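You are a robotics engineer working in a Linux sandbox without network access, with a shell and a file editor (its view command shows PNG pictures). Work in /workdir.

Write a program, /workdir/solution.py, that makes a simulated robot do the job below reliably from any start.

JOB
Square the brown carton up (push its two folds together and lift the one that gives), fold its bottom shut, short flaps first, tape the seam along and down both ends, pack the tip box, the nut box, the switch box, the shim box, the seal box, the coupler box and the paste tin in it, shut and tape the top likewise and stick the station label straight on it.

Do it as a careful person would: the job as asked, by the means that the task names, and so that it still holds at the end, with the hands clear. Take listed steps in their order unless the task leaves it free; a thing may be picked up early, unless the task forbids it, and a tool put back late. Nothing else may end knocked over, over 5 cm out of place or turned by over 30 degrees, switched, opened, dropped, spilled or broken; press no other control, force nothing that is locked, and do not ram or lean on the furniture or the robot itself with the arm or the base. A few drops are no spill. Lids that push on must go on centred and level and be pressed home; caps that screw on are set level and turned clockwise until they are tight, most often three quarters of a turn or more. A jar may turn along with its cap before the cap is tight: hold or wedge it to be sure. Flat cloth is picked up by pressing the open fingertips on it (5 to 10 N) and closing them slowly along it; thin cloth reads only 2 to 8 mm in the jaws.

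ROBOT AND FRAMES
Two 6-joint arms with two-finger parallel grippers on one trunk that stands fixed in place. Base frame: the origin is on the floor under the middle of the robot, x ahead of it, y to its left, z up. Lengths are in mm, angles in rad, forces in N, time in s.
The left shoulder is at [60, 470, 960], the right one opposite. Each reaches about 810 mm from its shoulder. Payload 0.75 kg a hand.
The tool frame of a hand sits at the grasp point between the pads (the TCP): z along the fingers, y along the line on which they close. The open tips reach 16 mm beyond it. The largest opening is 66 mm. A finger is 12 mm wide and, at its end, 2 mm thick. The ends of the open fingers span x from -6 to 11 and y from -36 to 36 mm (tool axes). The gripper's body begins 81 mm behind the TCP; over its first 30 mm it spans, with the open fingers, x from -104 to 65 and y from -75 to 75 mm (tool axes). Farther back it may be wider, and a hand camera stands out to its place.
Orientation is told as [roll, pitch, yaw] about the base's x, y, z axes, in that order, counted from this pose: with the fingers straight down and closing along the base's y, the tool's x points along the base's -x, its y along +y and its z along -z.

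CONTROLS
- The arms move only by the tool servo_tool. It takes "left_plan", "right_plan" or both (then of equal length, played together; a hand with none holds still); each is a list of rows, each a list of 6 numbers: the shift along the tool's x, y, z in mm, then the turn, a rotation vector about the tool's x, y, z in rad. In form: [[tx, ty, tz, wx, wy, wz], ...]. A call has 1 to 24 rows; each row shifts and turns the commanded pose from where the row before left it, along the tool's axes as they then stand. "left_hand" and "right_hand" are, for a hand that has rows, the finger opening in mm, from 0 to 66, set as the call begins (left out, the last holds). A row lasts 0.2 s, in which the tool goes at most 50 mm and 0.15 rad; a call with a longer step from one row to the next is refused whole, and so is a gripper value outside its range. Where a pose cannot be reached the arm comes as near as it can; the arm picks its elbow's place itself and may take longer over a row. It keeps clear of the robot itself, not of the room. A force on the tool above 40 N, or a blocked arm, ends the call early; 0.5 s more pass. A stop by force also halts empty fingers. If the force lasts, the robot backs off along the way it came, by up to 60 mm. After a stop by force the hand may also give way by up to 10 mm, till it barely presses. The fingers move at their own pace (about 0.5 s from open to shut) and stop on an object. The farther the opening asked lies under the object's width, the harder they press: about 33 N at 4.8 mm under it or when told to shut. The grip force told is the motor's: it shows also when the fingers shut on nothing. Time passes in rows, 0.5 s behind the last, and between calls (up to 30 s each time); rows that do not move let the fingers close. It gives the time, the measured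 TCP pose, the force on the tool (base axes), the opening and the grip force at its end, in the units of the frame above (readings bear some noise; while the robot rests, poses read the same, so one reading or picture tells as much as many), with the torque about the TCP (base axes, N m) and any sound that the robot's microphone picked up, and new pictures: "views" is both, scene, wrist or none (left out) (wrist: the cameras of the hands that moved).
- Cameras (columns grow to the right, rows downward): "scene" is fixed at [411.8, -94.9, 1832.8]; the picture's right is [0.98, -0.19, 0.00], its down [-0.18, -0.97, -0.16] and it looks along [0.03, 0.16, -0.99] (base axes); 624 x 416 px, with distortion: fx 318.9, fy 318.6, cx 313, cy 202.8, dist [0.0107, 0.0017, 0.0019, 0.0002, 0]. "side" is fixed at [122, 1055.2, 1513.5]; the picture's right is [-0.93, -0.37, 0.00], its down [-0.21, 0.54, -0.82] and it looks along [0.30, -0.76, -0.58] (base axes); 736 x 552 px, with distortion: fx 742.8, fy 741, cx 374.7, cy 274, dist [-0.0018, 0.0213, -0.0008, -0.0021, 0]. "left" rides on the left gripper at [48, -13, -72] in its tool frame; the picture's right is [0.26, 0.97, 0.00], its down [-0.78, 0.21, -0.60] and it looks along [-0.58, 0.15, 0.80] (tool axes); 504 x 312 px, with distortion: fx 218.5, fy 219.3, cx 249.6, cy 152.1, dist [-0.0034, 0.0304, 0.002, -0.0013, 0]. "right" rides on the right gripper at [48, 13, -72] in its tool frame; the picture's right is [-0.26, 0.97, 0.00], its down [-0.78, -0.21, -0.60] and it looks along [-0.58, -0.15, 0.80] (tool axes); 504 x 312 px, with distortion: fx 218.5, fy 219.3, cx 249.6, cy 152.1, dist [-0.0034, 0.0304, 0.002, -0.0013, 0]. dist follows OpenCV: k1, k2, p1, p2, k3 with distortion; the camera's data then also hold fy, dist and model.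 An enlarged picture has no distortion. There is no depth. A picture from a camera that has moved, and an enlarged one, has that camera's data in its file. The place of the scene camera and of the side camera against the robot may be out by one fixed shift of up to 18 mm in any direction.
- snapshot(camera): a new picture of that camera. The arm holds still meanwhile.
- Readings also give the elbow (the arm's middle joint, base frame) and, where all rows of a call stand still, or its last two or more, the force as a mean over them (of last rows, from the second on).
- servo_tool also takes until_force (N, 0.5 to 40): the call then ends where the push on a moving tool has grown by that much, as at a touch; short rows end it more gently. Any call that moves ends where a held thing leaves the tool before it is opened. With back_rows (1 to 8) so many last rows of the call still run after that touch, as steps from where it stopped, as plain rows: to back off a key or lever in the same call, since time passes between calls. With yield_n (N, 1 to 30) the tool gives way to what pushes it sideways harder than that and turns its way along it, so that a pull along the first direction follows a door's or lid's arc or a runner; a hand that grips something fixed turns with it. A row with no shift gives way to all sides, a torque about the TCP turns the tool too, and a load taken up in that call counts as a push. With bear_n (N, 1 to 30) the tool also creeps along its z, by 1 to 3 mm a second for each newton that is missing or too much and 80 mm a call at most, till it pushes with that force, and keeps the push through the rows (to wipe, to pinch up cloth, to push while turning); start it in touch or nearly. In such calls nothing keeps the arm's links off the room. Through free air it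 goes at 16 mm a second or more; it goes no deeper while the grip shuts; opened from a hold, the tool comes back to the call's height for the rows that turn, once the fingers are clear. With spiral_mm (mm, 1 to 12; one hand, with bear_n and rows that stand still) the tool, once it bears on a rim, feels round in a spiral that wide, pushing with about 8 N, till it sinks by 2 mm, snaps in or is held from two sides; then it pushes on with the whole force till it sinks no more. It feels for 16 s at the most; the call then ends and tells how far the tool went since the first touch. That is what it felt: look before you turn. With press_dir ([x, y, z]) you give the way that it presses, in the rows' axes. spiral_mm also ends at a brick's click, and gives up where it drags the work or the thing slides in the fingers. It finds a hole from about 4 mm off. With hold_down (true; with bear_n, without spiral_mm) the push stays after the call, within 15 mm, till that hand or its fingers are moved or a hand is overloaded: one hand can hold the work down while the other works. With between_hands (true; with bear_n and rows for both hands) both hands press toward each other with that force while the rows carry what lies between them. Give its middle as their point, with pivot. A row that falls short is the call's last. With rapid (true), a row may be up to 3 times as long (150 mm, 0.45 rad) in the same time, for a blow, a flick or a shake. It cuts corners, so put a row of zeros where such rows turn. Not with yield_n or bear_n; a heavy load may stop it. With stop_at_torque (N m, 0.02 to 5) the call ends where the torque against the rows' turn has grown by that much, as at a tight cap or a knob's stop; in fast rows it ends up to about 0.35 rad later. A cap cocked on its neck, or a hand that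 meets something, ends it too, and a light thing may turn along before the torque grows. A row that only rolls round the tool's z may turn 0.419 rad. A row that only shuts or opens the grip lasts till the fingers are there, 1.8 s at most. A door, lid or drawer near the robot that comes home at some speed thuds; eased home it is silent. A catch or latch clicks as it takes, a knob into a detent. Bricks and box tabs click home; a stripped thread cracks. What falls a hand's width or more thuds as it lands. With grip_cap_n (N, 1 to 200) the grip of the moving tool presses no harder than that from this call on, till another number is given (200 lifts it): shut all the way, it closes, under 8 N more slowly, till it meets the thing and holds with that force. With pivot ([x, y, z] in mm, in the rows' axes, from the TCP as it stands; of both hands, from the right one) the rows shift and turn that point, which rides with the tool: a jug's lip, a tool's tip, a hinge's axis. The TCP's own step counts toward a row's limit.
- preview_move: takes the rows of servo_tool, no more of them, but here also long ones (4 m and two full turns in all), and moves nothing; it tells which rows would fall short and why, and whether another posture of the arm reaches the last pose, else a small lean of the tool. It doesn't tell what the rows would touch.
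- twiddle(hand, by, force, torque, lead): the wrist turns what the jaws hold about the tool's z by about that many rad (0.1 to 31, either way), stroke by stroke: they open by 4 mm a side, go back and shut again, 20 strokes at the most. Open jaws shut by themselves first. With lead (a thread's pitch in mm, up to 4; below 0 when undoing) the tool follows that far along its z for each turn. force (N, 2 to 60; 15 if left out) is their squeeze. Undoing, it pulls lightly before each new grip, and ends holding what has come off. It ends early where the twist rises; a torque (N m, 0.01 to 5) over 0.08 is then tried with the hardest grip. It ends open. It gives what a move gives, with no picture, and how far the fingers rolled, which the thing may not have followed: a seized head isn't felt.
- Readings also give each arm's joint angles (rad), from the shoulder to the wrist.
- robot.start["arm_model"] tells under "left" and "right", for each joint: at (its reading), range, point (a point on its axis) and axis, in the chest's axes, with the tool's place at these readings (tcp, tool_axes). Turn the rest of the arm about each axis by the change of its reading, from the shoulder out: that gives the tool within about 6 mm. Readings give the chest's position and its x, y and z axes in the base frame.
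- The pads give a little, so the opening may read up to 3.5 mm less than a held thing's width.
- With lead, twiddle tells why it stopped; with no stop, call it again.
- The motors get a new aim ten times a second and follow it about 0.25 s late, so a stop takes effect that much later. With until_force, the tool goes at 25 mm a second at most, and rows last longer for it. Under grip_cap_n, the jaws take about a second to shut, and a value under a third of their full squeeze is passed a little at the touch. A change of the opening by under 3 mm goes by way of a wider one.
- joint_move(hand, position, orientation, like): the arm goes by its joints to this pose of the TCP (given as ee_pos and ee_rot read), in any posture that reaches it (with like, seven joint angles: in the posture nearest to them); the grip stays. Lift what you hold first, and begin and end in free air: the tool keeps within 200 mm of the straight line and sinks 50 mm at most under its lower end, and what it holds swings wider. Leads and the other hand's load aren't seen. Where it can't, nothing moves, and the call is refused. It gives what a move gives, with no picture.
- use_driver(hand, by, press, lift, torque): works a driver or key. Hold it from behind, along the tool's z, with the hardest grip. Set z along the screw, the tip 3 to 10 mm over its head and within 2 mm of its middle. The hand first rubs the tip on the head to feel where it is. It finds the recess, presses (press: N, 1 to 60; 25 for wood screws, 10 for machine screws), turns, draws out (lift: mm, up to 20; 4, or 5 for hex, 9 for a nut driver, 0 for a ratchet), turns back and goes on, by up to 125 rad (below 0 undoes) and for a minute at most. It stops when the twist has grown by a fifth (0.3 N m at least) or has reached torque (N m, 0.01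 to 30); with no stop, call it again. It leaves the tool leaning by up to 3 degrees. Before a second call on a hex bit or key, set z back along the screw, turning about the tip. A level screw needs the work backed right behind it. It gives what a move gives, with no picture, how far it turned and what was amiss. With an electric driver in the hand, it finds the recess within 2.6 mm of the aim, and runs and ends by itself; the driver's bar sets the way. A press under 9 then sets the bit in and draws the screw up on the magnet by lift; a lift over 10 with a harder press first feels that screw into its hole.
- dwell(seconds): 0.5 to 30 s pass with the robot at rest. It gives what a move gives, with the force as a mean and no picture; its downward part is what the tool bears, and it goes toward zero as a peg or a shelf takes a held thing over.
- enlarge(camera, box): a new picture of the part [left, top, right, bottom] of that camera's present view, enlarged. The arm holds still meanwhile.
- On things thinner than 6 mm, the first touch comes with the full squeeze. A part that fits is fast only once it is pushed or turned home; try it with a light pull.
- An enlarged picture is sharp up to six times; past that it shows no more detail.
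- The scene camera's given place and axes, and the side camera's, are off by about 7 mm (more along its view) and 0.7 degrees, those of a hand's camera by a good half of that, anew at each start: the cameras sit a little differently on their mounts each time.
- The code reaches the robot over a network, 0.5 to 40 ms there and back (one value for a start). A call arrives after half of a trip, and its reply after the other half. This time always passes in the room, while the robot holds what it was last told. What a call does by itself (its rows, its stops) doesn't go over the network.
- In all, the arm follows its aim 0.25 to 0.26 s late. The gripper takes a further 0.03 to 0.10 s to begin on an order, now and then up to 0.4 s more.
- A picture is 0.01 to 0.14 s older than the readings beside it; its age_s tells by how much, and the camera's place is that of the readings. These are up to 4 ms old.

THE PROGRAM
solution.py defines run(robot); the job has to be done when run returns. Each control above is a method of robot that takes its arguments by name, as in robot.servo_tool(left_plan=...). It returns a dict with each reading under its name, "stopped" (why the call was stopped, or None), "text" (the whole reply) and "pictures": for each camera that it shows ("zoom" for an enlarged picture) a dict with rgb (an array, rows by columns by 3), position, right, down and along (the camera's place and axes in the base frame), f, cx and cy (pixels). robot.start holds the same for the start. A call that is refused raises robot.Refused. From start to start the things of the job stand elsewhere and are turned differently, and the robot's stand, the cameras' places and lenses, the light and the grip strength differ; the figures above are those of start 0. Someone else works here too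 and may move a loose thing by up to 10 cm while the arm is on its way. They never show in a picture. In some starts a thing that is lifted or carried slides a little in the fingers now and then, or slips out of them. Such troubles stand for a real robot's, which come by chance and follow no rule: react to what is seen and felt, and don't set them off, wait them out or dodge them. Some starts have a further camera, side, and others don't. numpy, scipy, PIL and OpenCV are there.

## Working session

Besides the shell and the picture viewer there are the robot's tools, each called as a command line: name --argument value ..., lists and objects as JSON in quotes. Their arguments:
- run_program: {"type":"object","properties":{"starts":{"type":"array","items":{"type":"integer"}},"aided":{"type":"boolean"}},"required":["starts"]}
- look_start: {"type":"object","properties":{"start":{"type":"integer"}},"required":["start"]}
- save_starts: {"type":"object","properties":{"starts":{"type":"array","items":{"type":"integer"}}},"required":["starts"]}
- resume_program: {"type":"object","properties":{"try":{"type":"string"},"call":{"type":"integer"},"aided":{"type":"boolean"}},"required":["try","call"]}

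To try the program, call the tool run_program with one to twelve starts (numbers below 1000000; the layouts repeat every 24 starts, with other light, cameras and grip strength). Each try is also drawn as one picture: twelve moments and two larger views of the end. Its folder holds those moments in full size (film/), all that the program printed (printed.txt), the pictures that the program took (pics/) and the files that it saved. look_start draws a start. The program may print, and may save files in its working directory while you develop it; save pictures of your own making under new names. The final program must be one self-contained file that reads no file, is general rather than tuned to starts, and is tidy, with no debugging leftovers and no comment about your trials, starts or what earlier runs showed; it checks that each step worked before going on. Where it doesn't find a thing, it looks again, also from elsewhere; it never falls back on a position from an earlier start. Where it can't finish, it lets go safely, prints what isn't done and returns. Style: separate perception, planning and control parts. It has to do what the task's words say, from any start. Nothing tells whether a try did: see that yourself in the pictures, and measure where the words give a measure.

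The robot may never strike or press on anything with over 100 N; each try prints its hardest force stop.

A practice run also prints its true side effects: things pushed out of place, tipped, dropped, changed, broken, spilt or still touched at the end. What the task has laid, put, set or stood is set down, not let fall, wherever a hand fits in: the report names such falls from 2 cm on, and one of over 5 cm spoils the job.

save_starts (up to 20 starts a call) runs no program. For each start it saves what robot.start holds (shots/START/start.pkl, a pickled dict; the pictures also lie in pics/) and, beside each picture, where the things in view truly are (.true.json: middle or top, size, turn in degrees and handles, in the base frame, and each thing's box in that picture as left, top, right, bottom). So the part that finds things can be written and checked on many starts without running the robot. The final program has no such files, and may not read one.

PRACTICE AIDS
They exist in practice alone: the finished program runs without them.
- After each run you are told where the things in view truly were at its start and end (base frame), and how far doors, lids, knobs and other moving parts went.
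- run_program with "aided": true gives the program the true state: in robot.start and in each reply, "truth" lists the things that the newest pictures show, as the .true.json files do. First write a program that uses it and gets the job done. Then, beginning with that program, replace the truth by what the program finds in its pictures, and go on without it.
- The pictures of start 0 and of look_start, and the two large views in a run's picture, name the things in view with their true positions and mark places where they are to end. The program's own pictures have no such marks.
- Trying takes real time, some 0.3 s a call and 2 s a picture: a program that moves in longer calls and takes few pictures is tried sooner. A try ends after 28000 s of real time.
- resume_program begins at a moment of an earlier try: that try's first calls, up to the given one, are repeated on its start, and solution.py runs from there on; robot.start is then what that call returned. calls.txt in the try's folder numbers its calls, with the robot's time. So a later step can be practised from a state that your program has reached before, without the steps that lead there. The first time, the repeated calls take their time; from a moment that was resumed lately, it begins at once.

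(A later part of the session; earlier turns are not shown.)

run_program --starts '[120,121,122,123,124,125,126,127,128,129,130,131]' --aided true

```text
start 120: the program ran to its end; ended at 1035 s after 647 calls; force stops 0; side effects: none; picture: runs/084_start120/film.png
truly, at the start (base frame, mm): brown carton middle [417.0, 128.0, 742.0], turned -85.0 degrees; tip box middle [384.0, 328.0, 756.0], turned -64.0 degrees; brown carton inside top [372.0, 125.0, 828.0], turned -85.0 degrees; nut box middle [384.0, 428.0, 758.0], turned -70.0 degrees; switch box middle [450.0, 334.0, 754.0], turned -89.0 degrees; shim box middle [479.0, 428.0, 751.0], turned -85.0 degrees; seal box middle [545.0, 310.0, 755.0], turned -95.0 degrees; coupler box middle [551.0, 404.0, 755.0], turned -109.0 degrees; paste tin middle [641.0, 255.0, 757.0], turned -64.0 degrees; station label middle [633.0, -436.0, 815.0], turned -86.0 degrees; brown carton back bottom flap middle [337.0, -49.0, 752.0], turned to 0.0 degrees (shut 90.0, open 0.0); brown carton front bottom flap middle [323.0, 120.0, 742.0], turned to 0.0 degrees (shut 90.0, open 0.0); brown carton back wall middle [431.0, -41.0, 752.0], turned to 178.0 degrees (shut 90.0, open 0.0); brown carton left bottom flap middle [324.0, 156.0, 749.0], turned to 0.0 degrees (shut 90.0, open 0.0); brown carton left wall middle [414.0, 163.0, 749.0], turned to 2.0 degrees (shut 90.0, open 0.0); brown carton back top flap middle [524.0, -33.0, 752.0], turned to 0.0 degrees (shut 90.0, open 0.0)
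truly, at the end (base frame, mm): brown carton middle [505.0, 19.0, 792.0], turned -36.0 degrees; tip box middle [417.0, 28.0, 763.0], turned 143.0 degrees; brown carton inside top [454.0, -52.0, 748.0], turned -36.0 degrees; nut box middle [382.0, -21.0, 765.0], turned 145.0 degrees; switch box middle [429.0, -90.0, 759.0], turned 146.0 degrees; shim box middle [486.0, -13.0, 754.0], turned 144.0 degrees; seal box middle [491.0, -133.0, 762.0], turned -35.0 degrees; coupler box middle [455.0, -50.0, 758.0], turned -35.0 degrees; paste tin middle [526.0, -79.0, 764.0], turned -37.0 degrees; station label middle [425.0, -92.0, 845.0], turned -127.0 degrees
truly, parts that move: brown carton back bottom flap turns from 90 (shut) to 0 (open) degrees: 0 at the start, 0 to 90.3 on the way, 90 at the end; brown carton front bottom flap turns from 90 (shut) to 0 (open) degrees: 0 at the start, 0 to 90.3 on the way, 90 at the end; brown carton back wall turns from 90 (shut) to 0 (open) degrees: 178 at the start, 45 to 178 on the way, 89.2 at the end; brown carton left bottom flap turns from 90 (shut) to 0 (open) degrees: 0 at the start, 0 to 124.8 on the way, 89.7 at the end; brown carton left wall turns from 90 (shut) to 0 (open) degrees: 2 at the start, 2 to 135 on the way, 90.8 at the end; brown carton back top flap turns from 90 (shut) to 0 (open) degrees: 0 at the start, 0 to 90.3 on the way, 90.1 at the end; brown carton left top flap turns from 90 (shut) to 0 (open) degrees: 0 at the start, 0 to 126.2 on the way, 90 at the end; brown carton front top flap turns from 90 (shut) to 0 (open) degrees: 0 at the start, 0 to 90.3 on the way, 90.2 at the end
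OK t=1035 real=1873

start 121: the program ran to its end; ended at 1175 s after 721 calls; force stops 0; side effects: none; picture: runs/084_start121/film.png
truly, at the start (base frame, mm): brown carton middle [452.0, 100.0, 742.0], turned -91.0 degrees; tip box middle [288.0, 334.0, 756.0], turned -100.0 degrees; brown carton inside top [407.0, 100.0, 828.0], turned -91.0 degrees; nut box middle [280.0, 429.0, 758.0], turned -86.0 degrees; switch box middle [383.0, 351.0, 754.0], turned -70.0 degrees; shim box middle [388.0, 442.0, 751.0], turned -87.0 degrees; seal box middle [487.0, 292.0, 755.0], turned -53.0 degrees; coupler box middle [464.0, 432.0, 755.0], turned -69.0 degrees; paste tin middle [564.0, 382.0, 757.0], turned -63.0 degrees; station label middle [332.0, -459.0, 815.0], turned -126.0 degrees; brown carton back bottom flap middle [356.0, -69.0, 752.0], turned to 0.0 degrees (shut 90.0, open 0.0); brown carton right bottom flap middle [359.0, -104.0, 745.0], turned to -0.0 degrees (shut 90.0, open 0.0); brown carton back wall middle [450.0, -70.0, 752.0], turned to 178.0 degrees (shut 90.0, open 0.0); brown carton right wall middle [449.0, -106.0, 745.0], turned to 2.0 degrees (shut 90.0, open 0.0); brown carton front bottom flap middle [358.0, 101.0, 742.0], turned to 0.0 degrees (shut 90.0, open 0.0); brown carton left bottom flap middle [362.0, 136.0, 749.0], turned to 0.0 degrees (shut 90.0, open 0.0)
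truly, at the end (base frame, mm): brown carton middle [452.0, 13.0, 792.0], turned -37.0 degrees; tip box middle [372.0, 30.0, 763.0], turned -35.0 degrees; brown carton inside top [400.0, -56.0, 748.0], turned -37.0 degrees; nut box middle [334.0, -23.0, 765.0], turned 143.0 degrees; switch box middle [378.0, -88.0, 759.0], turned 143.0 degrees; shim box middle [436.0, -16.0, 754.0], turned 143.0 degrees; seal box middle [438.0, -144.0, 762.0], turned -30.0 degrees; coupler box middle [405.0, -53.0, 758.0], turned 143.0 degrees; paste tin middle [477.0, -84.0, 764.0], turned -10.0 degrees; station label middle [370.0, -88.0, 845.0], turned 54.0 degrees; label feeder middle [353.0, -474.0, 777.0], turned -126.0 degrees; red tape gun middle [443.0, -290.0, 769.0], turned -8.0 degrees
truly, parts that move: brown carton back bottom flap turns from 90 (shut) to 0 (open) degrees: 0 at the start, -0.1 to 90.3 on the way, 90 at the end; brown carton right bottom flap turns from 90 (shut) to 0 (open) degrees: -0 at the start, -0 to 125.5 on the way, 89.7 at the end; brown carton back wall turns from 90 (shut) to 0 (open) degrees: 178 at the start, 45 to 178 on the way, 91.7 at the end; brown carton right wall turns from 90 (shut) to 0 (open) degrees: 2 at the start, 2 to 135 on the way, 88.3 at the end; brown carton front bottom flap turns from 90 (shut) to 0 (open) degrees: 0 at the start, -0.2 to 90.3 on the way, 90 at the end; brown carton left bottom flap turns from 90 (shut) to 0 (open) degrees: 0 at the start, 0 to 127.1 on the way, 89.7 at the end; brown carton left wall turns from 90 (shut) to 0 (open) degrees: 2 at the start, 2 to 135 on the way, 88.3 at the end; brown carton left top flap turns from 90 (shut) to 0 (open) degrees: 0 at the start, 0 to 129.1 on the way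, 90 at the end
While taping the top: the tape has not taken hold all over the head
OK t=1174 real=2221

start 122: the program ran to its end; ended at 1079 s after 668 calls; force stops 0; side effects: none; picture: runs/084_start122/film.png
truly, at the start (base frame, mm): brown carton middle [379.0, 104.0, 742.0], turned -77.0 degrees; tip box middle [273.0, 320.0, 756.0], turned -83.0 degrees; brown carton inside top [336.0, 94.0, 828.0], turned -77.0 degrees; nut box middle [281.0, 405.0, 758.0], turned -92.0 degrees; switch box middle [383.0, 299.0, 754.0], turned -83.0 degrees; shim box middle [359.0, 402.0, 751.0], turned -85.0 degrees; seal box middle [475.0, 345.0, 755.0], turned -87.0 degrees; coupler box middle [474.0, 448.0, 755.0], turned -100.0 degrees; paste tin middle [553.0, 299.0, 757.0], turned -118.0 degrees; station label middle [495.0, -450.0, 815.0], turned -77.0 degrees; brown carton front bottom flap middle [288.0, 83.0, 742.0], turned to 0.0 degrees (shut 90.0, open 0.0); brown carton back bottom flap middle [325.0, -82.0, 752.0], turned to 0.0 degrees (shut 90.0, open 0.0); brown carton left bottom flap middle [284.0, 118.0, 749.0], turned to 0.0 degrees (shut 90.0, open 0.0); brown carton back wall middle [416.0, -62.0, 752.0], turned to 178.0 degrees (shut 90.0, open 0.0); brown carton right bottom flap middle [336.0, -116.0, 745.0], turned to -0.0 degrees (shut 90.0, open 0.0); brown carton left wall middle [372.0, 138.0, 749.0], turned to 2.0 degrees (shut 90.0, open 0.0)
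truly, at the end (base frame, mm): brown carton middle [442.0, 21.0, 792.0], turned -37.0 degrees; tip box middle [362.0, 31.0, 763.0], turned 142.0 degrees; brown carton inside top [391.0, -49.0, 748.0], turned -37.0 degrees; nut box middle [324.0, -15.0, 765.0], turned 143.0 degrees; switch box middle [361.0, -92.0, 759.0], turned 144.0 degrees; shim box middle [429.0, -8.0, 754.0], turned 145.0 degrees; seal box middle [427.0, -133.0, 762.0], turned -36.0 degrees; coupler box middle [393.0, -48.0, 758.0], turned -36.0 degrees; paste tin middle [465.0, -75.0, 764.0], turned -63.0 degrees; station label middle [369.0, -87.0, 845.0], turned 53.0 degrees; label feeder middle [521.0, -444.0, 777.0], turned -77.0 degrees
truly, parts that move: brown carton front bottom flap turns from 90 (shut) to 0 (open) degrees: 0 at the start, 0 to 90.3 on the way, 90 at the end; brown carton back bottom flap turns from 90 (shut) to 0 (open) degrees: 0 at the start, 0 to 90.3 on the way, 90 at the end; brown carton left bottom flap turns from 90 (shut) to 0 (open) degrees: 0 at the start, 0 to 124.1 on the way, 89.8 at the end; brown carton back wall turns from 90 (shut) to 0 (open) degrees: 178 at the start, 45 to 178 on the way, 91.6 at the end; brown carton right bottom flap turns from 90 (shut) to 0 (open) degrees: -0 at the start, -0 to 123.5 on the way, 89.7 at the end; brown carton left wall turns from 90 (shut) to 0 (open) degrees: 2 at the start, 2 to 135 on the way, 88.4 at the end; brown carton right wall turns from 90 (shut) to 0 (open) degrees: 2 at the start, 2 to 135 on the way, 88.4 at the end; brown carton left top flap turns from 90 (shut) to 0 (open) degrees: 0 at the start, 0 to 126.7 on the way, 90 at the end
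While fetching the tape gun: a move ended early (stopped in row 7 (right hand): the held thing left the tool; the commanded pose is now the measured one)
OK t=1079 real=1895

start 123: the program ran to its end; ended at 1028 s after 647 calls; force stops 0; side effects: none; picture: runs/084_start123/film.png
truly, at the start (base frame, mm): brown carton middle [423.0, 117.0, 742.0], turned -82.0 degrees; tip box middle [386.0, 308.0, 756.0], turned -97.0 degrees; brown carton inside top [379.0, 111.0, 828.0], turned -82.0 degrees; nut box middle [398.0, 410.0, 758.0], turned -94.0 degrees; switch box middle [475.0, 322.0, 754.0], turned -90.0 degrees; shim box middle [487.0, 418.0, 751.0], turned -65.0 degrees; seal box middle [560.0, 327.0, 755.0], turned -112.0 degrees; coupler box middle [583.0, 424.0, 755.0], turned -78.0 degrees; paste tin middle [654.0, 222.0, 757.0], turned -94.0 degrees; station label middle [403.0, -458.0, 815.0], turned -101.0 degrees; brown carton back bottom flap middle [353.0, -64.0, 752.0], turned to 0.0 degrees (shut 90.0, open 0.0); brown carton left wall middle [419.0, 152.0, 749.0], turned to 2.0 degrees (shut 90.0, open 0.0); brown carton left top flap middle [508.0, 164.0, 749.0], turned to 0.0 degrees (shut 90.0, open 0.0); brown carton front bottom flap middle [330.0, 105.0, 742.0], turned to 0.0 degrees (shut 90.0, open 0.0); brown carton back wall middle [446.0, -51.0, 752.0], turned to 178.0 degrees (shut 90.0, open 0.0); brown carton left bottom flap middle [329.0, 140.0, 749.0], turned to 0.0 degrees (shut 90.0, open 0.0)
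truly, at the end (base frame, mm): brown carton middle [486.0, -1.0, 792.0], turned -34.0 degrees; tip box middle [403.0, 7.0, 763.0], turned 145.0 degrees; brown carton inside top [438.0, -73.0, 748.0], turned -34.0 degrees; nut box middle [367.0, -45.0, 765.0], turned 146.0 degrees; switch box middle [412.0, -120.0, 761.0], turned 147.0 degrees; shim box middle [475.0, -28.0, 754.0], turned 146.0 degrees; seal box middle [483.0, -160.0, 762.0], turned -26.0 degrees; coupler box middle [441.0, -73.0, 758.0], turned 146.0 degrees; paste tin middle [514.0, -97.0, 764.0], turned -98.0 degrees; station label middle [414.0, -107.0, 845.0], turned 57.0 degrees; label feeder middle [429.0, -463.0, 777.0], turned -101.0 degrees
truly, parts that move: brown carton back bottom flap turns from 90 (shut) to 0 (open) degrees: 0 at the start, 0 to 90.3 on the way, 90 at the end; brown carton left wall turns from 90 (shut) to 0 (open) degrees: 2 at the start, 2 to 135 on the way, 88.4 at the end; brown carton left top flap turns from 90 (shut) to 0 (open) degrees: 0 at the start, 0 to 123.8 on the way, 90 at the end; brown carton front bottom flap turns from 90 (shut) to 0 (open) degrees: 0 at the start, 0 to 90.3 on the way, 90 at the end; brown carton back wall turns from 90 (shut) to 0 (open) degrees: 178 at the start, 45 to 178 on the way, 91.6 at the end; brown carton left bottom flap turns from 90 (shut) to 0 (open) degrees: 0 at the start, 0 to 122.5 on the way, 89.7 at the end; brown carton right wall turns from 90 (shut) to 0 (open) degrees: 2 at the start, 2 to 135 on the way, 88.4 at the end; brown carton front top flap turns from 90 (shut) to 0 (open) degrees: 0 at the start, 0 to 90.3 on the way, 90.2 at the end
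OK t=1028 real=1933

start 124: the program ran to its end; ended at 1082 s after 675 calls; force stops 0; side effects: none; picture: runs/084_start124/film.png
truly, at the start (base frame, mm): brown carton middle [437.0, 98.0, 742.0], turned -87.0 degrees; tip box middle [391.0, 321.0, 756.0], turned -92.0 degrees; brown carton inside top [392.0, 96.0, 828.0], turned -87.0 degrees; nut box middle [405.0, 417.0, 758.0], turned -105.0 degrees; switch box middle [465.0, 306.0, 754.0], turned -100.0 degrees; shim box middle [476.0, 424.0, 751.0], turned -87.0 degrees; seal box middle [558.0, 285.0, 755.0], turned -78.0 degrees; coupler box middle [555.0, 400.0, 755.0], turned -61.0 degrees; paste tin middle [650.0, 223.0, 757.0], turned -118.0 degrees; station label middle [416.0, -462.0, 815.0], turned -77.0 degrees; brown carton back bottom flap middle [353.0, -77.0, 752.0], turned to 0.0 degrees (shut 90.0, open 0.0); brown carton front bottom flap middle [343.0, 93.0, 742.0], turned to 0.0 degrees (shut 90.0, open 0.0); brown carton back wall middle [446.0, -72.0, 752.0], turned to 178.0 degrees (shut 90.0, open 0.0); brown carton left bottom flap middle [345.0, 128.0, 749.0], turned to 0.0 degrees (shut 90.0, open 0.0); brown carton left wall middle [435.0, 133.0, 749.0], turned to 2.0 degrees (shut 90.0, open 0.0); brown carton left top flap middle [525.0, 138.0, 749.0], turned to 0.0 degrees (shut 90.0, open 0.0)
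truly, at the end (base frame, mm): brown carton middle [503.0, 30.0, 792.0], turned -36.0 degrees; tip box middle [417.0, 43.0, 763.0], turned 145.0 degrees; brown carton inside top [452.0, -40.0, 748.0], turned -36.0 degrees; nut box middle [377.0, -7.0, 765.0], turned -37.0 degrees; switch box middle [417.0, -83.0, 759.0], turned -36.0 degrees; shim box middle [488.0, 5.0, 754.0], turned 140.0 degrees; seal box middle [481.0, -122.0, 762.0], turned -34.0 degrees; coupler box middle [450.0, -37.0, 760.0], turned 144.0 degrees; paste tin middle [520.0, -64.0, 764.0], turned -123.0 degrees; station label middle [425.0, -76.0, 845.0], turned -126.0 degrees; label feeder middle [441.0, -456.0, 777.0], turned -77.0 degrees
truly, parts that move: brown carton back bottom flap turns from 90 (shut) to 0 (open) degrees: 0 at the start, 0 to 90.3 on the way, 90 at the end; brown carton front bottom flap turns from 90 (shut) to 0 (open) degrees: 0 at the start, 0 to 90.3 on the way, 90 at the end; brown carton back wall turns from 90 (shut) to 0 (open) degrees: 178 at the start, 45 to 178 on the way, 89.3 at the end; brown carton left bottom flap turns from 90 (shut) to 0 (open) degrees: 0 at the start, 0 to 126.3 on the way, 89.7 at the end; brown carton left wall turns from 90 (shut) to 0 (open) degrees: 2 at the start, 2 to 135 on the way, 90.7 at the end; brown carton left top flap turns from 90 (shut) to 0 (open) degrees: 0 at the start, 0 to 129.3 on the way, 90 at the end; brown carton front top flap turns from 90 (shut) to 0 (open) degrees: 0 at the start, 0 to 90.3 on the way, 90.2 at the end; brown carton back top flap turns from 90 (shut) to 0 (open) degrees: 0 at the start, 0 to 90.3 on the way, 90.1 at the end
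OK t=1082 real=1942

start 125: the program ran to its end; ended at 1158 s after 724 calls; force stops 0; side effects: none; picture: runs/084_start125/film.png
truly, at the start (base frame, mm): brown carton middle [354.0, 113.0, 742.0], turned -69.0 degrees; tip box middle [288.0, 299.0, 756.0], turned -112.0 degrees; brown carton inside top [312.0, 97.0, 828.0], turned -69.0 degrees; nut box middle [286.0, 423.0, 758.0], turned -112.0 degrees; switch box middle [375.0, 305.0, 754.0], turned -68.0 degrees; shim box middle [398.0, 400.0, 751.0], turned -88.0 degrees; seal box middle [469.0, 326.0, 755.0], turned -81.0 degrees; coupler box middle [494.0, 426.0, 755.0], turned -119.0 degrees; paste tin middle [551.0, 310.0, 757.0], turned -92.0 degrees; station label middle [328.0, -451.0, 815.0], turned -120.0 degrees; brown carton front bottom flap middle [266.0, 79.0, 742.0], turned to 0.0 degrees (shut 90.0, open 0.0); brown carton back bottom flap middle [327.0, -80.0, 752.0], turned to 0.0 degrees (shut 90.0, open 0.0); brown carton left bottom flap middle [257.0, 113.0, 749.0], turned to 0.0 degrees (shut 90.0, open 0.0); brown carton back wall middle [414.0, -46.0, 752.0], turned to 178.0 degrees (shut 90.0, open 0.0); brown carton left wall middle [341.0, 145.0, 749.0], turned to 2.0 degrees (shut 90.0, open 0.0); brown carton front top flap middle [441.0, 146.0, 742.0], turned to 0.0 degrees (shut 90.0, open 0.0)
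truly, at the end (base frame, mm): brown carton middle [453.0, 26.0, 792.0], turned -36.0 degrees; tip box middle [367.0, 37.0, 763.0], turned 145.0 degrees; nut box middle [331.0, -13.0, 765.0], turned -35.0 degrees; switch box middle [373.0, -87.0, 759.0], turned 147.0 degrees; shim box middle [439.0, -3.0, 754.0], turned 143.0 degrees; seal box middle [439.0, -128.0, 762.0], turned -34.0 degrees; coupler box middle [404.0, -43.0, 760.0], turned -35.0 degrees; paste tin middle [473.0, -73.0, 764.0], turned -6.0 degrees; station label middle [377.0, -77.0, 845.0], turned 54.0 degrees; label feeder middle [351.0, -464.0, 777.0], turned -120.0 degrees
truly, parts that move: brown carton front bottom flap turns from 90 (shut) to 0 (open) degrees: 0 at the start, -0.1 to 90.3 on the way, 90 at the end; brown carton back bottom flap turns from 90 (shut) to 0 (open) degrees: 0 at the start, -0.8 to 90.3 on the way, 90 at the end; brown carton left bottom flap turns from 90 (shut) to 0 (open) degrees: 0 at the start, 0 to 122.8 on the way, 89.7 at the end; brown carton back wall turns from 90 (shut) to 0 (open) degrees: 178 at the start, 45 to 178 on the way, 91.1 at the end; brown carton left wall turns from 90 (shut) to 0 (open) degrees: 2 at the start, 2 to 135 on the way, 88.9 at the end; brown carton front top flap turns from 90 (shut) to 0 (open) degrees: 0 at the start, 0 to 90.3 on the way, 90.2 at the end; brown carton left top flap turns from 90 (shut) to 0 (open) degrees: 0 at the start, 0 to 125.5 on the way, 90 at the end; brown carton back top flap turns from 90 (shut) to 0 (open) degrees: 0 at the start, 0 to 90.3 on the way, 90.1 at the end
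While finding the things: the carton was out of sight
OK t=1158 real=2131

start 126: the program ran to its end; ended at 1052 s after 661 calls; force stops 0; side effects: none; picture: runs/084_start126/film.png
truly, at the start (base frame, mm): brown carton middle [416.0, 124.0, 742.0], turned -96.0 degrees; tip box middle [300.0, 326.0, 756.0], turned -60.0 degrees; brown carton inside top [372.0, 129.0, 828.0], turned -96.0 degrees; nut box middle [308.0, 440.0, 758.0], turned -101.0 degrees; switch box middle [378.0, 305.0, 754.0], turned -92.0 degrees; shim box middle [382.0, 391.0, 751.0], turned -81.0 degrees; seal box middle [456.0, 304.0, 755.0], turned -77.0 degrees; coupler box middle [453.0, 412.0, 755.0], turned -76.0 degrees; paste tin middle [540.0, 364.0, 757.0], turned -106.0 degrees; station label middle [334.0, -469.0, 815.0], turned -114.0 degrees; brown carton back bottom flap middle [305.0, -35.0, 752.0], turned to 0.0 degrees (shut 90.0, open 0.0); brown carton back wall middle [398.0, -45.0, 752.0], turned to 178.0 degrees (shut 90.0, open 0.0); brown carton front bottom flap middle [323.0, 134.0, 742.0], turned to 0.0 degrees (shut 90.0, open 0.0); brown carton left bottom flap middle [331.0, 169.0, 749.0], turned to 0.0 degrees (shut 90.0, open 0.0); brown carton left wall middle [420.0, 159.0, 749.0], turned to 2.0 degrees (shut 90.0, open 0.0); brown carton back top flap middle [491.0, -55.0, 752.0], turned to 0.0 degrees (shut 90.0, open 0.0)
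truly, at the end (base frame, mm): brown carton middle [448.0, 17.0, 792.0], turned -37.0 degrees; tip box middle [363.0, 30.0, 763.0], turned 142.0 degrees; brown carton inside top [395.0, -51.0, 748.0], turned -37.0 degrees; nut box middle [325.0, -16.0, 765.0], turned -36.0 degrees; switch box middle [365.0, -94.0, 759.0], turned -34.0 degrees; shim box middle [433.0, -4.0, 754.0], turned 142.0 degrees; seal box middle [430.0, -133.0, 762.0], turned -36.0 degrees; coupler box middle [396.0, -48.0, 760.0], turned 144.0 degrees; paste tin middle [466.0, -78.0, 764.0], turned -23.0 degrees; station label middle [370.0, -88.0, 845.0], turned 53.0 degrees; label feeder middle [358.0, -480.0, 777.0], turned -114.0 degrees; red tape gun middle [420.0, -278.0, 769.0], turned 5.0 degrees
truly, parts that move: brown carton back bottom flap turns from 90 (shut) to 0 (open) degrees: 0 at the start, -0.1 to 90.3 on the way, 90 at the end; brown carton back wall turns from 90 (shut) to 0 (open) degrees: 178 at the start, 45 to 178 on the way, 91.6 at the end; brown carton front bottom flap turns from 90 (shut) to 0 (open) degrees: 0 at the start, -0.1 to 90.3 on the way, 90 at the end; brown carton left bottom flap turns from 90 (shut) to 0 (open) degrees: 0 at the start, 0 to 125.1 on the way, 89.7 at the end; brown carton left wall turns from 90 (shut) to 0 (open) degrees: 2 at the start, 2 to 135 on the way, 88.4 at the end; brown carton back top flap turns from 90 (shut) to 0 (open) degrees: 0 at the start, 0 to 90.3 on the way, 90.1 at the end; brown carton left top flap turns from 90 (shut) to 0 (open) degrees: 0 at the start, 0 to 127.5 on the way, 90 at the end; brown carton front top flap turns from 90 (shut) to 0 (open) degrees: 0 at the start, 0 to 90.3 on the way, 90.2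 at the end
While fetching the tape gun: a move ended early (stopped in row 7 (right hand): the held thing left the tool; the commanded pose is now the measured one)
OK t=1052 real=1969

start 127: the program ran to its end; ended at 1074 s after 666 calls; force stops 0; side effects: none; picture: runs/084_start127/film.png
truly, at the start (base frame, mm): brown carton middle [343.0, 112.0, 742.0], turned -76.0 degrees; tip box middle [295.0, 316.0, 756.0], turned -87.0 degrees; brown carton inside top [299.0, 101.0, 828.0], turned -76.0 degrees; nut box middle [309.0, 432.0, 758.0], turned -92.0 degrees; switch box middle [391.0, 309.0, 754.0], turned -102.0 degrees; shim box middle [377.0, 441.0, 751.0], turned -86.0 degrees; seal box middle [482.0, 294.0, 755.0], turned -95.0 degrees; coupler box middle [467.0, 407.0, 755.0], turned -86.0 degrees; paste tin middle [565.0, 326.0, 757.0], turned -58.0 degrees; station label middle [365.0, -486.0, 815.0], turned -106.0 degrees; brown carton front bottom flap middle [252.0, 89.0, 742.0], turned to 0.0 degrees (shut 90.0, open 0.0); brown carton back bottom flap middle [292.0, -76.0, 752.0], turned to 0.0 degrees (shut 90.0, open 0.0); brown carton left bottom flap middle [247.0, 124.0, 749.0], turned to 0.0 degrees (shut 90.0, open 0.0); brown carton back wall middle [383.0, -53.0, 752.0], turned to 178.0 degrees (shut 90.0, open 0.0); brown carton left wall middle [334.0, 146.0, 749.0], turned to 2.0 degrees (shut 90.0, open 0.0); brown carton front top flap middle [434.0, 134.0, 742.0], turned to 0.0 degrees (shut 90.0, open 0.0)
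truly, at the end (base frame, mm): brown carton middle [444.0, 15.0, 792.0], turned -36.0 degrees; tip box middle [356.0, 26.0, 763.0], turned 143.0 degrees; brown carton inside top [392.0, -55.0, 748.0], turned -36.0 degrees; nut box middle [319.0, -26.0, 765.0], turned -35.0 degrees; switch box middle [362.0, -100.0, 759.0], turned -33.0 degrees; shim box middle [429.0, -15.0, 754.0], turned 144.0 degrees; seal box middle [428.0, -141.0, 762.0], turned -36.0 degrees; coupler box middle [393.0, -58.0, 760.0], turned 145.0 degrees; paste tin middle [466.0, -86.0, 764.0], turned -2.0 degrees; station label middle [365.0, -87.0, 845.0], turned 55.0 degrees; label feeder middle [390.0, -494.0, 777.0], turned -106.0 degrees; red tape gun middle [452.0, -320.0, 769.0], turned 3.0 degrees
truly, parts that move: brown carton front bottom flap turns from 90 (shut) to 0 (open) degrees: 0 at the start, -0.1 to 90.3 on the way, 90 at the end; brown carton back bottom flap turns from 90 (shut) to 0 (open) degrees: 0 at the start, -0.3 to 90.3 on the way, 90 at the end; brown carton left bottom flap turns from 90 (shut) to 0 (open) degrees: 0 at the start, 0 to 120 on the way, 89.7 at the end; brown carton back wall turns from 90 (shut) to 0 (open) degrees: 178 at the start, 45 to 178 on the way, 91.9 at the end; brown carton left wall turns from 90 (shut) to 0 (open) degrees: 2 at the start, 2 to 135 on the way, 88.1 at the end; brown carton front top flap turns from 90 (shut) to 0 (open) degrees: 0 at the start, 0 to 90.3 on the way, 90.2 at the end; brown carton back top flap turns from 90 (shut) to 0 (open) degrees: 0 at the start, 0 to 90.3 on the way, 90.1 at the end; brown carton left top flap turns from 90 (shut) to 0 (open) degrees: 0 at the start, 0 to 123.9 on the way, 90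 at the end
OK t=1074 real=1921

start 128: the program ran to its end; ended at 1140 s after 713 calls; force stops 0; side effects: none; picture: runs/084_start128/film.png
truly, at the start (base frame, mm): brown carton middle [360.0, 100.0, 742.0], turned -81.0 degrees; tip box middle [292.0, 299.0, 756.0], turned -108.0 degrees; brown carton inside top [316.0, 94.0, 828.0], turned -81.0 degrees; nut box middle [287.0, 401.0, 758.0], turned -80.0 degrees; switch box middle [364.0, 322.0, 754.0], turned -89.0 degrees; shim box middle [359.0, 444.0, 751.0], turned -92.0 degrees; seal box middle [437.0, 293.0, 755.0], turned -64.0 degrees; coupler box middle [424.0, 398.0, 755.0], turned -98.0 degrees; paste tin middle [504.0, 402.0, 757.0], turned -80.0 degrees; station label middle [516.0, -462.0, 815.0], turned -119.0 degrees; brown carton back bottom flap middle [293.0, -82.0, 752.0], turned to 0.0 degrees (shut 90.0, open 0.0); brown carton front bottom flap middle [268.0, 86.0, 742.0], turned to 0.0 degrees (shut 90.0, open 0.0); brown carton left bottom flap middle [266.0, 122.0, 749.0], turned to 0.0 degrees (shut 90.0, open 0.0); brown carton back wall middle [386.0, -67.0, 752.0], turned to 178.0 degrees (shut 90.0, open 0.0); brown carton left wall middle [355.0, 135.0, 749.0], turned to 2.0 degrees (shut 90.0, open 0.0); brown carton back top flap middle [479.0, -53.0, 752.0], turned to 0.0 degrees (shut 90.0, open 0.0)
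truly, at the end (base frame, mm): brown carton middle [447.0, 11.0, 792.0], turned -36.0 degrees; tip box middle [363.0, 23.0, 763.0], turned 145.0 degrees; brown carton inside top [396.0, -60.0, 748.0], turned -36.0 degrees; nut box middle [327.0, -28.0, 765.0], turned 145.0 degrees; switch box middle [368.0, -103.0, 759.0], turned -33.0 degrees; shim box middle [433.0, -18.0, 754.0], turned -36.0 degrees; seal box middle [436.0, -148.0, 762.0], turned -32.0 degrees; coupler box middle [400.0, -61.0, 758.0], turned -35.0 degrees; paste tin middle [472.0, -88.0, 764.0], turned 35.0 degrees; station label middle [378.0, -100.0, 845.0], turned -124.0 degrees; label feeder middle [539.0, -475.0, 777.0], turned -119.0 degrees; red tape gun middle [452.0, -307.0, 769.0], turned -6.0 degrees
truly, parts that move: brown carton back bottom flap turns from 90 (shut) to 0 (open) degrees: 0 at the start, -0.1 to 90.3 on the way, 90 at the end; brown carton front bottom flap turns from 90 (shut) to 0 (open) degrees: 0 at the start, 0 to 90.3 on the way, 90 at the end; brown carton left bottom flap turns from 90 (shut) to 0 (open) degrees: 0 at the start, 0 to 119.3 on the way, 89.7 at the end; brown carton back wall turns from 90 (shut) to 0 (open) degrees: 178 at the start, 45 to 178 on the way, 92 at the end; brown carton left wall turns from 90 (shut) to 0 (open) degrees: 2 at the start, 2 to 135 on the way, 88 at the end; brown carton back top flap turns from 90 (shut) to 0 (open) degrees: 0 at the start, 0 to 90.3 on the way, 90.1 at the end; brown carton left top flap turns from 90 (shut) to 0 (open) degrees: 0 at the start, 0 to 122 on the way, 90 at the end; brown carton front top flap turns from 90 (shut) to 0 (open) degrees: 0 at the start, 0 to 90.3 on the way, 90.2 at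 the end
While taping the bottom: the tape has not taken hold all over the first half of the seam
While packing the tip box: the jaws have missed the tip box
While fetching the tape gun: the right hand has lost what it held
While fetching the tape gun: a move ended early (stopped in row 1 (right hand): the held thing left the tool; the commanded pose is now the measured one)
OK t=1140 real=2063

start 129: the program ran to its end; ended at 1089 s after 671 calls; force stops 0; side effects: none; picture: runs/084_start129/film.png
truly, at the start (base frame, mm): brown carton middle [396.0, 128.0, 742.0], turned -86.0 degrees; tip box middle [299.0, 306.0, 756.0], turned -80.0 degrees; brown carton inside top [352.0, 125.0, 828.0], turned -86.0 degrees; nut box middle [284.0, 444.0, 758.0], turned -80.0 degrees; switch box middle [378.0, 305.0, 754.0], turned -92.0 degrees; shim box middle [373.0, 393.0, 751.0], turned -73.0 degrees; seal box middle [481.0, 328.0, 755.0], turned -109.0 degrees; coupler box middle [501.0, 416.0, 755.0], turned -107.0 degrees; paste tin middle [563.0, 333.0, 757.0], turned -91.0 degrees; station label middle [398.0, -496.0, 815.0], turned -76.0 degrees; brown carton back bottom flap middle [314.0, -48.0, 752.0], turned to 0.0 degrees (shut 90.0, open 0.0); brown carton right bottom flap middle [321.0, -82.0, 745.0], turned to -0.0 degrees (shut 90.0, open 0.0); brown carton back wall middle [408.0, -41.0, 752.0], turned to 178.0 degrees (shut 90.0, open 0.0); brown carton front bottom flap middle [303.0, 122.0, 742.0], turned to 0.0 degrees (shut 90.0, open 0.0); brown carton left bottom flap middle [304.0, 157.0, 749.0], turned to 0.0 degrees (shut 90.0, open 0.0); brown carton right wall middle [410.0, -76.0, 745.0], turned to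 2.0 degrees (shut 90.0, open 0.0)
truly, at the end (base frame, mm): brown carton middle [451.0, 29.0, 792.0], turned -37.0 degrees; tip box middle [363.0, 41.0, 763.0], turned 145.0 degrees; brown carton inside top [399.0, -40.0, 748.0], turned -37.0 degrees; nut box middle [327.0, -7.0, 765.0], turned 143.0 degrees; switch box middle [365.0, -84.0, 759.0], turned 144.0 degrees; shim box middle [434.0, 2.0, 754.0], turned 139.0 degrees; seal box middle [430.0, -129.0, 762.0], turned -32.0 degrees; coupler box middle [398.0, -40.0, 760.0], turned -37.0 degrees; paste tin middle [472.0, -68.0, 764.0], turned -36.0 degrees; station label middle [376.0, -83.0, 845.0], turned -128.0 degrees; label feeder middle [424.0, -489.0, 777.0], turned -76.0 degrees
truly, parts that move: brown carton back bottom flap turns from 90 (shut) to 0 (open) degrees: 0 at the start, 0 to 90.3 on the way, 90 at the end; brown carton right bottom flap turns from 90 (shut) to 0 (open) degrees: -0 at the start, -0 to 122.5 on the way, 89.7 at the end; brown carton back wall turns from 90 (shut) to 0 (open) degrees: 178 at the start, 45 to 178 on the way, 90.4 at the end; brown carton front bottom flap turns from 90 (shut) to 0 (open) degrees: 0 at the start, 0 to 90.3 on the way, 90 at the end; brown carton left bottom flap turns from 90 (shut) to 0 (open) degrees: 0 at the start, 0 to 124.6 on the way, 89.7 at the end; brown carton right wall turns from 90 (shut) to 0 (open) degrees: 2 at the start, 2 to 135 on the way, 89.6 at the end; brown carton left wall turns from 90 (shut) to 0 (open) degrees: 2 at the start, 2 to 135 on the way, 89.6 at the end; brown carton left top flap turns from 90 (shut) to 0 (open) degrees: 0 at the start, 0 to 127.2 on the way, 90 at the end
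OK t=1089 real=1939

start 130: the program ran to its end; ended at 1123 s after 700 calls; force stops 0; side effects: none; picture: runs/084_start130/film.png
truly, at the start (base frame, mm): brown carton middle [407.0, 118.0, 742.0], turned -98.0 degrees; tip box middle [308.0, 338.0, 756.0], turned -92.0 degrees; brown carton inside top [363.0, 124.0, 828.0], turned -98.0 degrees; nut box middle [302.0, 427.0, 758.0], turned -98.0 degrees; switch box middle [394.0, 311.0, 754.0], turned -86.0 degrees; shim box middle [378.0, 424.0, 751.0], turned -83.0 degrees; seal box middle [458.0, 305.0, 755.0], turned -88.0 degrees; coupler box middle [482.0, 445.0, 755.0], turned -105.0 degrees; paste tin middle [525.0, 332.0, 757.0], turned -84.0 degrees; station label middle [328.0, -471.0, 815.0], turned -122.0 degrees; brown carton back bottom flap middle [290.0, -37.0, 752.0], turned to 0.0 degrees (shut 90.0, open 0.0); brown carton back wall middle [383.0, -50.0, 752.0], turned to 178.0 degrees (shut 90.0, open 0.0); brown carton front bottom flap middle [314.0, 131.0, 742.0], turned to 0.0 degrees (shut 90.0, open 0.0); brown carton left bottom flap middle [322.0, 165.0, 749.0], turned to 0.0 degrees (shut 90.0, open 0.0); brown carton left wall middle [412.0, 153.0, 749.0], turned to 2.0 degrees (shut 90.0, open 0.0); brown carton back top flap middle [476.0, -63.0, 752.0], turned to 0.0 degrees (shut 90.0, open 0.0)
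truly, at the end (base frame, mm): brown carton middle [448.0, 11.0, 792.0], turned -37.0 degrees; tip box middle [363.0, 23.0, 763.0], turned 144.0 degrees; brown carton inside top [396.0, -58.0, 748.0], turned -37.0 degrees; nut box middle [326.0, -26.0, 765.0], turned -37.0 degrees; switch box middle [365.0, -100.0, 759.0], turned -34.0 degrees; shim box middle [435.0, -14.0, 754.0], turned 140.0 degrees; seal box middle [434.0, -140.0, 762.0], turned -36.0 degrees; coupler box middle [400.0, -57.0, 758.0], turned -36.0 degrees; paste tin middle [472.0, -86.0, 764.0], turned 0.0 degrees; station label middle [367.0, -87.0, 845.0], turned 53.0 degrees; label feeder middle [350.0, -484.0, 777.0], turned -122.0 degrees; red tape gun middle [423.0, -314.0, 769.0], turned -2.0 degrees
truly, parts that move: brown carton back bottom flap turns from 90 (shut) to 0 (open) degrees: 0 at the start, 0 to 90.3 on the way, 90 at the end; brown carton back wall turns from 90 (shut) to 0 (open) degrees: 178 at the start, 45 to 178 on the way, 91.9 at the end; brown carton front bottom flap turns from 90 (shut) to 0 (open) degrees: 0 at the start, 0 to 90.3 on the way, 90 at the end; brown carton left bottom flap turns from 90 (shut) to 0 (open) degrees: 0 at the start, 0 to 125.6 on the way, 89.7 at the end; brown carton left wall turns from 90 (shut) to 0 (open) degrees: 2 at the start, 2 to 135 on the way, 88.1 at the end; brown carton back top flap turns from 90 (shut) to 0 (open) degrees: 0 at the start, 0 to 90.3 on the way, 90.1 at the end; brown carton left top flap turns from 90 (shut) to 0 (open) degrees: 0 at the start, 0 to 125.3 on the way, 90 at the end; brown carton front top flap turns from 90 (shut) to 0 (open) degrees: 0 at the start, 0 to 90.3 on the way, 90.2 at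 the end
While putting the tape gun back: the tape gun is not at its place
While packing the shim box: the jaws have missed the shim box
OK t=1123 real=1978

start 131: the program ran to its end; ended at 1049 s after 670 calls; force stops 0; side effects: none; picture: runs/084_start131/film.png
truly, at the start (base frame, mm): brown carton middle [446.0, 122.0, 742.0], turned -78.0 degrees; tip box middle [372.0, 305.0, 756.0], turned -83.0 degrees; brown carton inside top [402.0, 113.0, 828.0], turned -78.0 degrees; nut box middle [379.0, 447.0, 758.0], turned -86.0 degrees; switch box middle [501.0, 313.0, 754.0], turned -90.0 degrees; shim box middle [448.0, 405.0, 751.0], turned -98.0 degrees; seal box middle [577.0, 335.0, 755.0], turned -81.0 degrees; coupler box middle [615.0, 422.0, 755.0], turned -87.0 degrees; paste tin middle [660.0, 265.0, 757.0], turned -76.0 degrees; station label middle [420.0, -459.0, 815.0], turned -103.0 degrees; brown carton back bottom flap middle [388.0, -64.0, 752.0], turned to 0.0 degrees (shut 90.0, open 0.0); brown carton front bottom flap middle [354.0, 103.0, 742.0], turned to 0.0 degrees (shut 90.0, open 0.0); brown carton left bottom flap middle [351.0, 138.0, 749.0], turned to 0.0 degrees (shut 90.0, open 0.0); brown carton back wall middle [480.0, -45.0, 752.0], turned to 178.0 degrees (shut 90.0, open 0.0); brown carton left wall middle [439.0, 156.0, 749.0], turned to 2.0 degrees (shut 90.0, open 0.0); brown carton back top flap middle [572.0, -26.0, 752.0], turned to 0.0 degrees (shut 90.0, open 0.0)
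truly, at the end (base frame, mm): brown carton middle [499.0, 25.0, 792.0], turned -36.0 degrees; tip box middle [418.0, 41.0, 763.0], turned 145.0 degrees; brown carton inside top [448.0, -45.0, 748.0], turned -36.0 degrees; nut box middle [378.0, -12.0, 765.0], turned 144.0 degrees; switch box middle [417.0, -89.0, 759.0], turned 146.0 degrees; shim box middle [487.0, 4.0, 754.0], turned -37.0 degrees; seal box middle [480.0, -127.0, 762.0], turned -32.0 degrees; coupler box middle [450.0, -42.0, 760.0], turned -36.0 degrees; paste tin middle [519.0, -67.0, 764.0], turned -82.0 degrees; station label middle [426.0, -85.0, 845.0], turned -127.0 degrees; label feeder middle [446.0, -465.0, 777.0], turned -103.0 degrees
truly, parts that move: brown carton back bottom flap turns from 90 (shut) to 0 (open) degrees: 0 at the start, 0 to 90.3 on the way, 90 at the end; brown carton front bottom flap turns from 90 (shut) to 0 (open) degrees: 0 at the start, 0 to 90.3 on the way, 90 at the end; brown carton left bottom flap turns from 90 (shut) to 0 (open) degrees: 0 at the start, 0 to 124.9 on the way, 89.7 at the end; brown carton back wall turns from 90 (shut) to 0 (open) degrees: 178 at the start, 45 to 178 on the way, 91.1 at the end; brown carton left wall turns from 90 (shut) to 0 (open) degrees: 2 at the start, 2 to 135 on the way, 88.9 at the end; brown carton back top flap turns from 90 (shut) to 0 (open) degrees: 0 at the start, 0 to 90.3 on the way, 90.1 at the end; brown carton left top flap turns from 90 (shut) to 0 (open) degrees: 0 at the start, 0 to 127 on the way, 90 at the end; brown carton right bottom flap turns from 90 (shut) to 0 (open) degrees: -0 at the start, -0 to 124.3 on the way, 89.7 at the end
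While packing the nut box: the jaws have missed the nut box
OK t=1049 real=1872
```

```bash
cd /workdir && ./ends 084; ls; ./rips 084; ./helper 084 | tail -30
```

```text
dev
dl
dry
dryall
ends
helper
lg
lgg
mc
mk
mvd
mx
pics
pv
rips
runs
sh
shots
solution.py
src
start0
sv
tl
tmp
vv
120 13 z-48 z-36 z-16 -110 -63 7 7 68 68 112 z-13 z-31 z-45 | y 1 8 pitch 37.3 36.1
120 14 z-45 z-33 z-22 z-18 -108 -63 9 9 66 66 114 z-13 z-31 z-45 | y 0 6 pitch 37.1 37.1
121 14 z-47 z-32 z-17 z-22 -109 -66 6 6 64 109 109 z-14 z-30 z-46 | y 2 6 pitch 30.4 30.6
121 28 z-48 z-34 z-19 z-22 -111 -65 8 8 65 113 113 z-11 z-34 z-56 z-63 z-51 z-39 z-16 -114 -69 4 60 60 107 107 z-16 z-32 z-49 | y -8 6 pitch 31.7 31.9
122 13 z-44 z-32 z-16 -110 -65 5 62 62 111 111 z-12 z-32 z-44 | y -1 4 pitch 37.6 37.0
122 13 z-44 z-33 z-15 -111 -61 8 8 65 109 109 z-14 z-33 z-54 | y 0 5 pitch 37.9 36.6
123 15 z-46 z-36 z-15 z-22 z-19 -112 -66 5 62 62 110 110 z-16 z-32 z-46 | y -9 1 pitch 32.6 33.6
123 13 z-42 z-28 z-10 -106 -62 8 8 65 65 113 z-13 z-34 z-47 | y -4 2 pitch 32.0 32.1
124 13 z-44 z-31 z-11 -109 -65 8 8 66 66 113 z-13 z-33 z-46 | y -1 10 pitch 32.1 31.5
124 13 z-44 z-33 z-16 -108 -65 5 5 64 64 112 z-15 z-36 z-46 | y -1 4 pitch 31.7 31.8
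125 13 z-44 z-30 z-16 -110 -66 5 5 63 113 113 z-13 z-32 z-46 | y -1 3 pitch 34.7 33.7
125 13 z-46 z-36 z-16 -109 -61 6 6 64 110 110 z-13 z-32 z-44 | y -3 3 pitch 36.9 35.6
126 13 z-45 z-35 z-16 -114 -67 6 6 64 110 110 z-12 z-32 z-45 | y 0 3 pitch 38.0 36.4
126 13 z-42 z-33 z-14 -109 -65 8 8 66 115 115 z-12 z-34 z-44 | y -6 1 pitch 37.7 35.8
127 15 z-48 z-38 z-18 z-23 -104 -60 9 9 66 66 116 116 z-13 z-30 z-43 | y 3 9 pitch 31.1 30.5
127 13 z-47 z-35 z-19 -109 -62 10 10 67 67 113 z-16 z-31 z-48 | y 2 9 pitch 31.5 30.9
128 14 z-39 z-41 z-27 z-14 -109 -67 3 63 63 112 112 z-14 z-30 z-47 | y -7 -1 pitch 33.1 33.5
128 13 z-44 z-31 z-21 -110 -64 9 9 66 112 112 z-12 z-33 z-46 | y -1 6 pitch 34.4 33.4
129 13 z-46 z-37 z-18 -107 -63 6 6 64 110 110 z-12 z-29 z-42 | y -3 2 pitch 36.7 35.9
129 13 z-42 z-28 z-17 -107 -63 8 8 65 65 112 z-13 z-30 z-46 | y -3 5 pitch 33.2 32.1
130 13 z-48 z-35 z-15 -109 -66 7 7 67 112 112 z-18 z-25 z-50 | y 0 7 pitch 34.7 34.7
130 14 z-48 z-32 z-18 z-22 -110 -67 8 8 63 112 112 z-15 z-30 z-47 | y -1 6 pitch 33.8 32.5
131 13 z-49 z-36 z-14 -108 -62 9 9 65 111 111 z-11 z-30 z-44 | y -5 1 pitch 34.2 33.3
131 14 z-44 z-31 z-21 z-14 -107 -60 9 9 64 111 111 z-14 z-34 z-43 | y -6 1 pitch 37.0 35.5
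084_start122 tape 6-6 13mm d86
084_start128 tip 11-11 60mm d51; tape 21-21 16mm d86
084_start130 shim 14-14 62mm d65; seal 15-15 25mm d32
084_start131 nut 12-12 53mm d55
```

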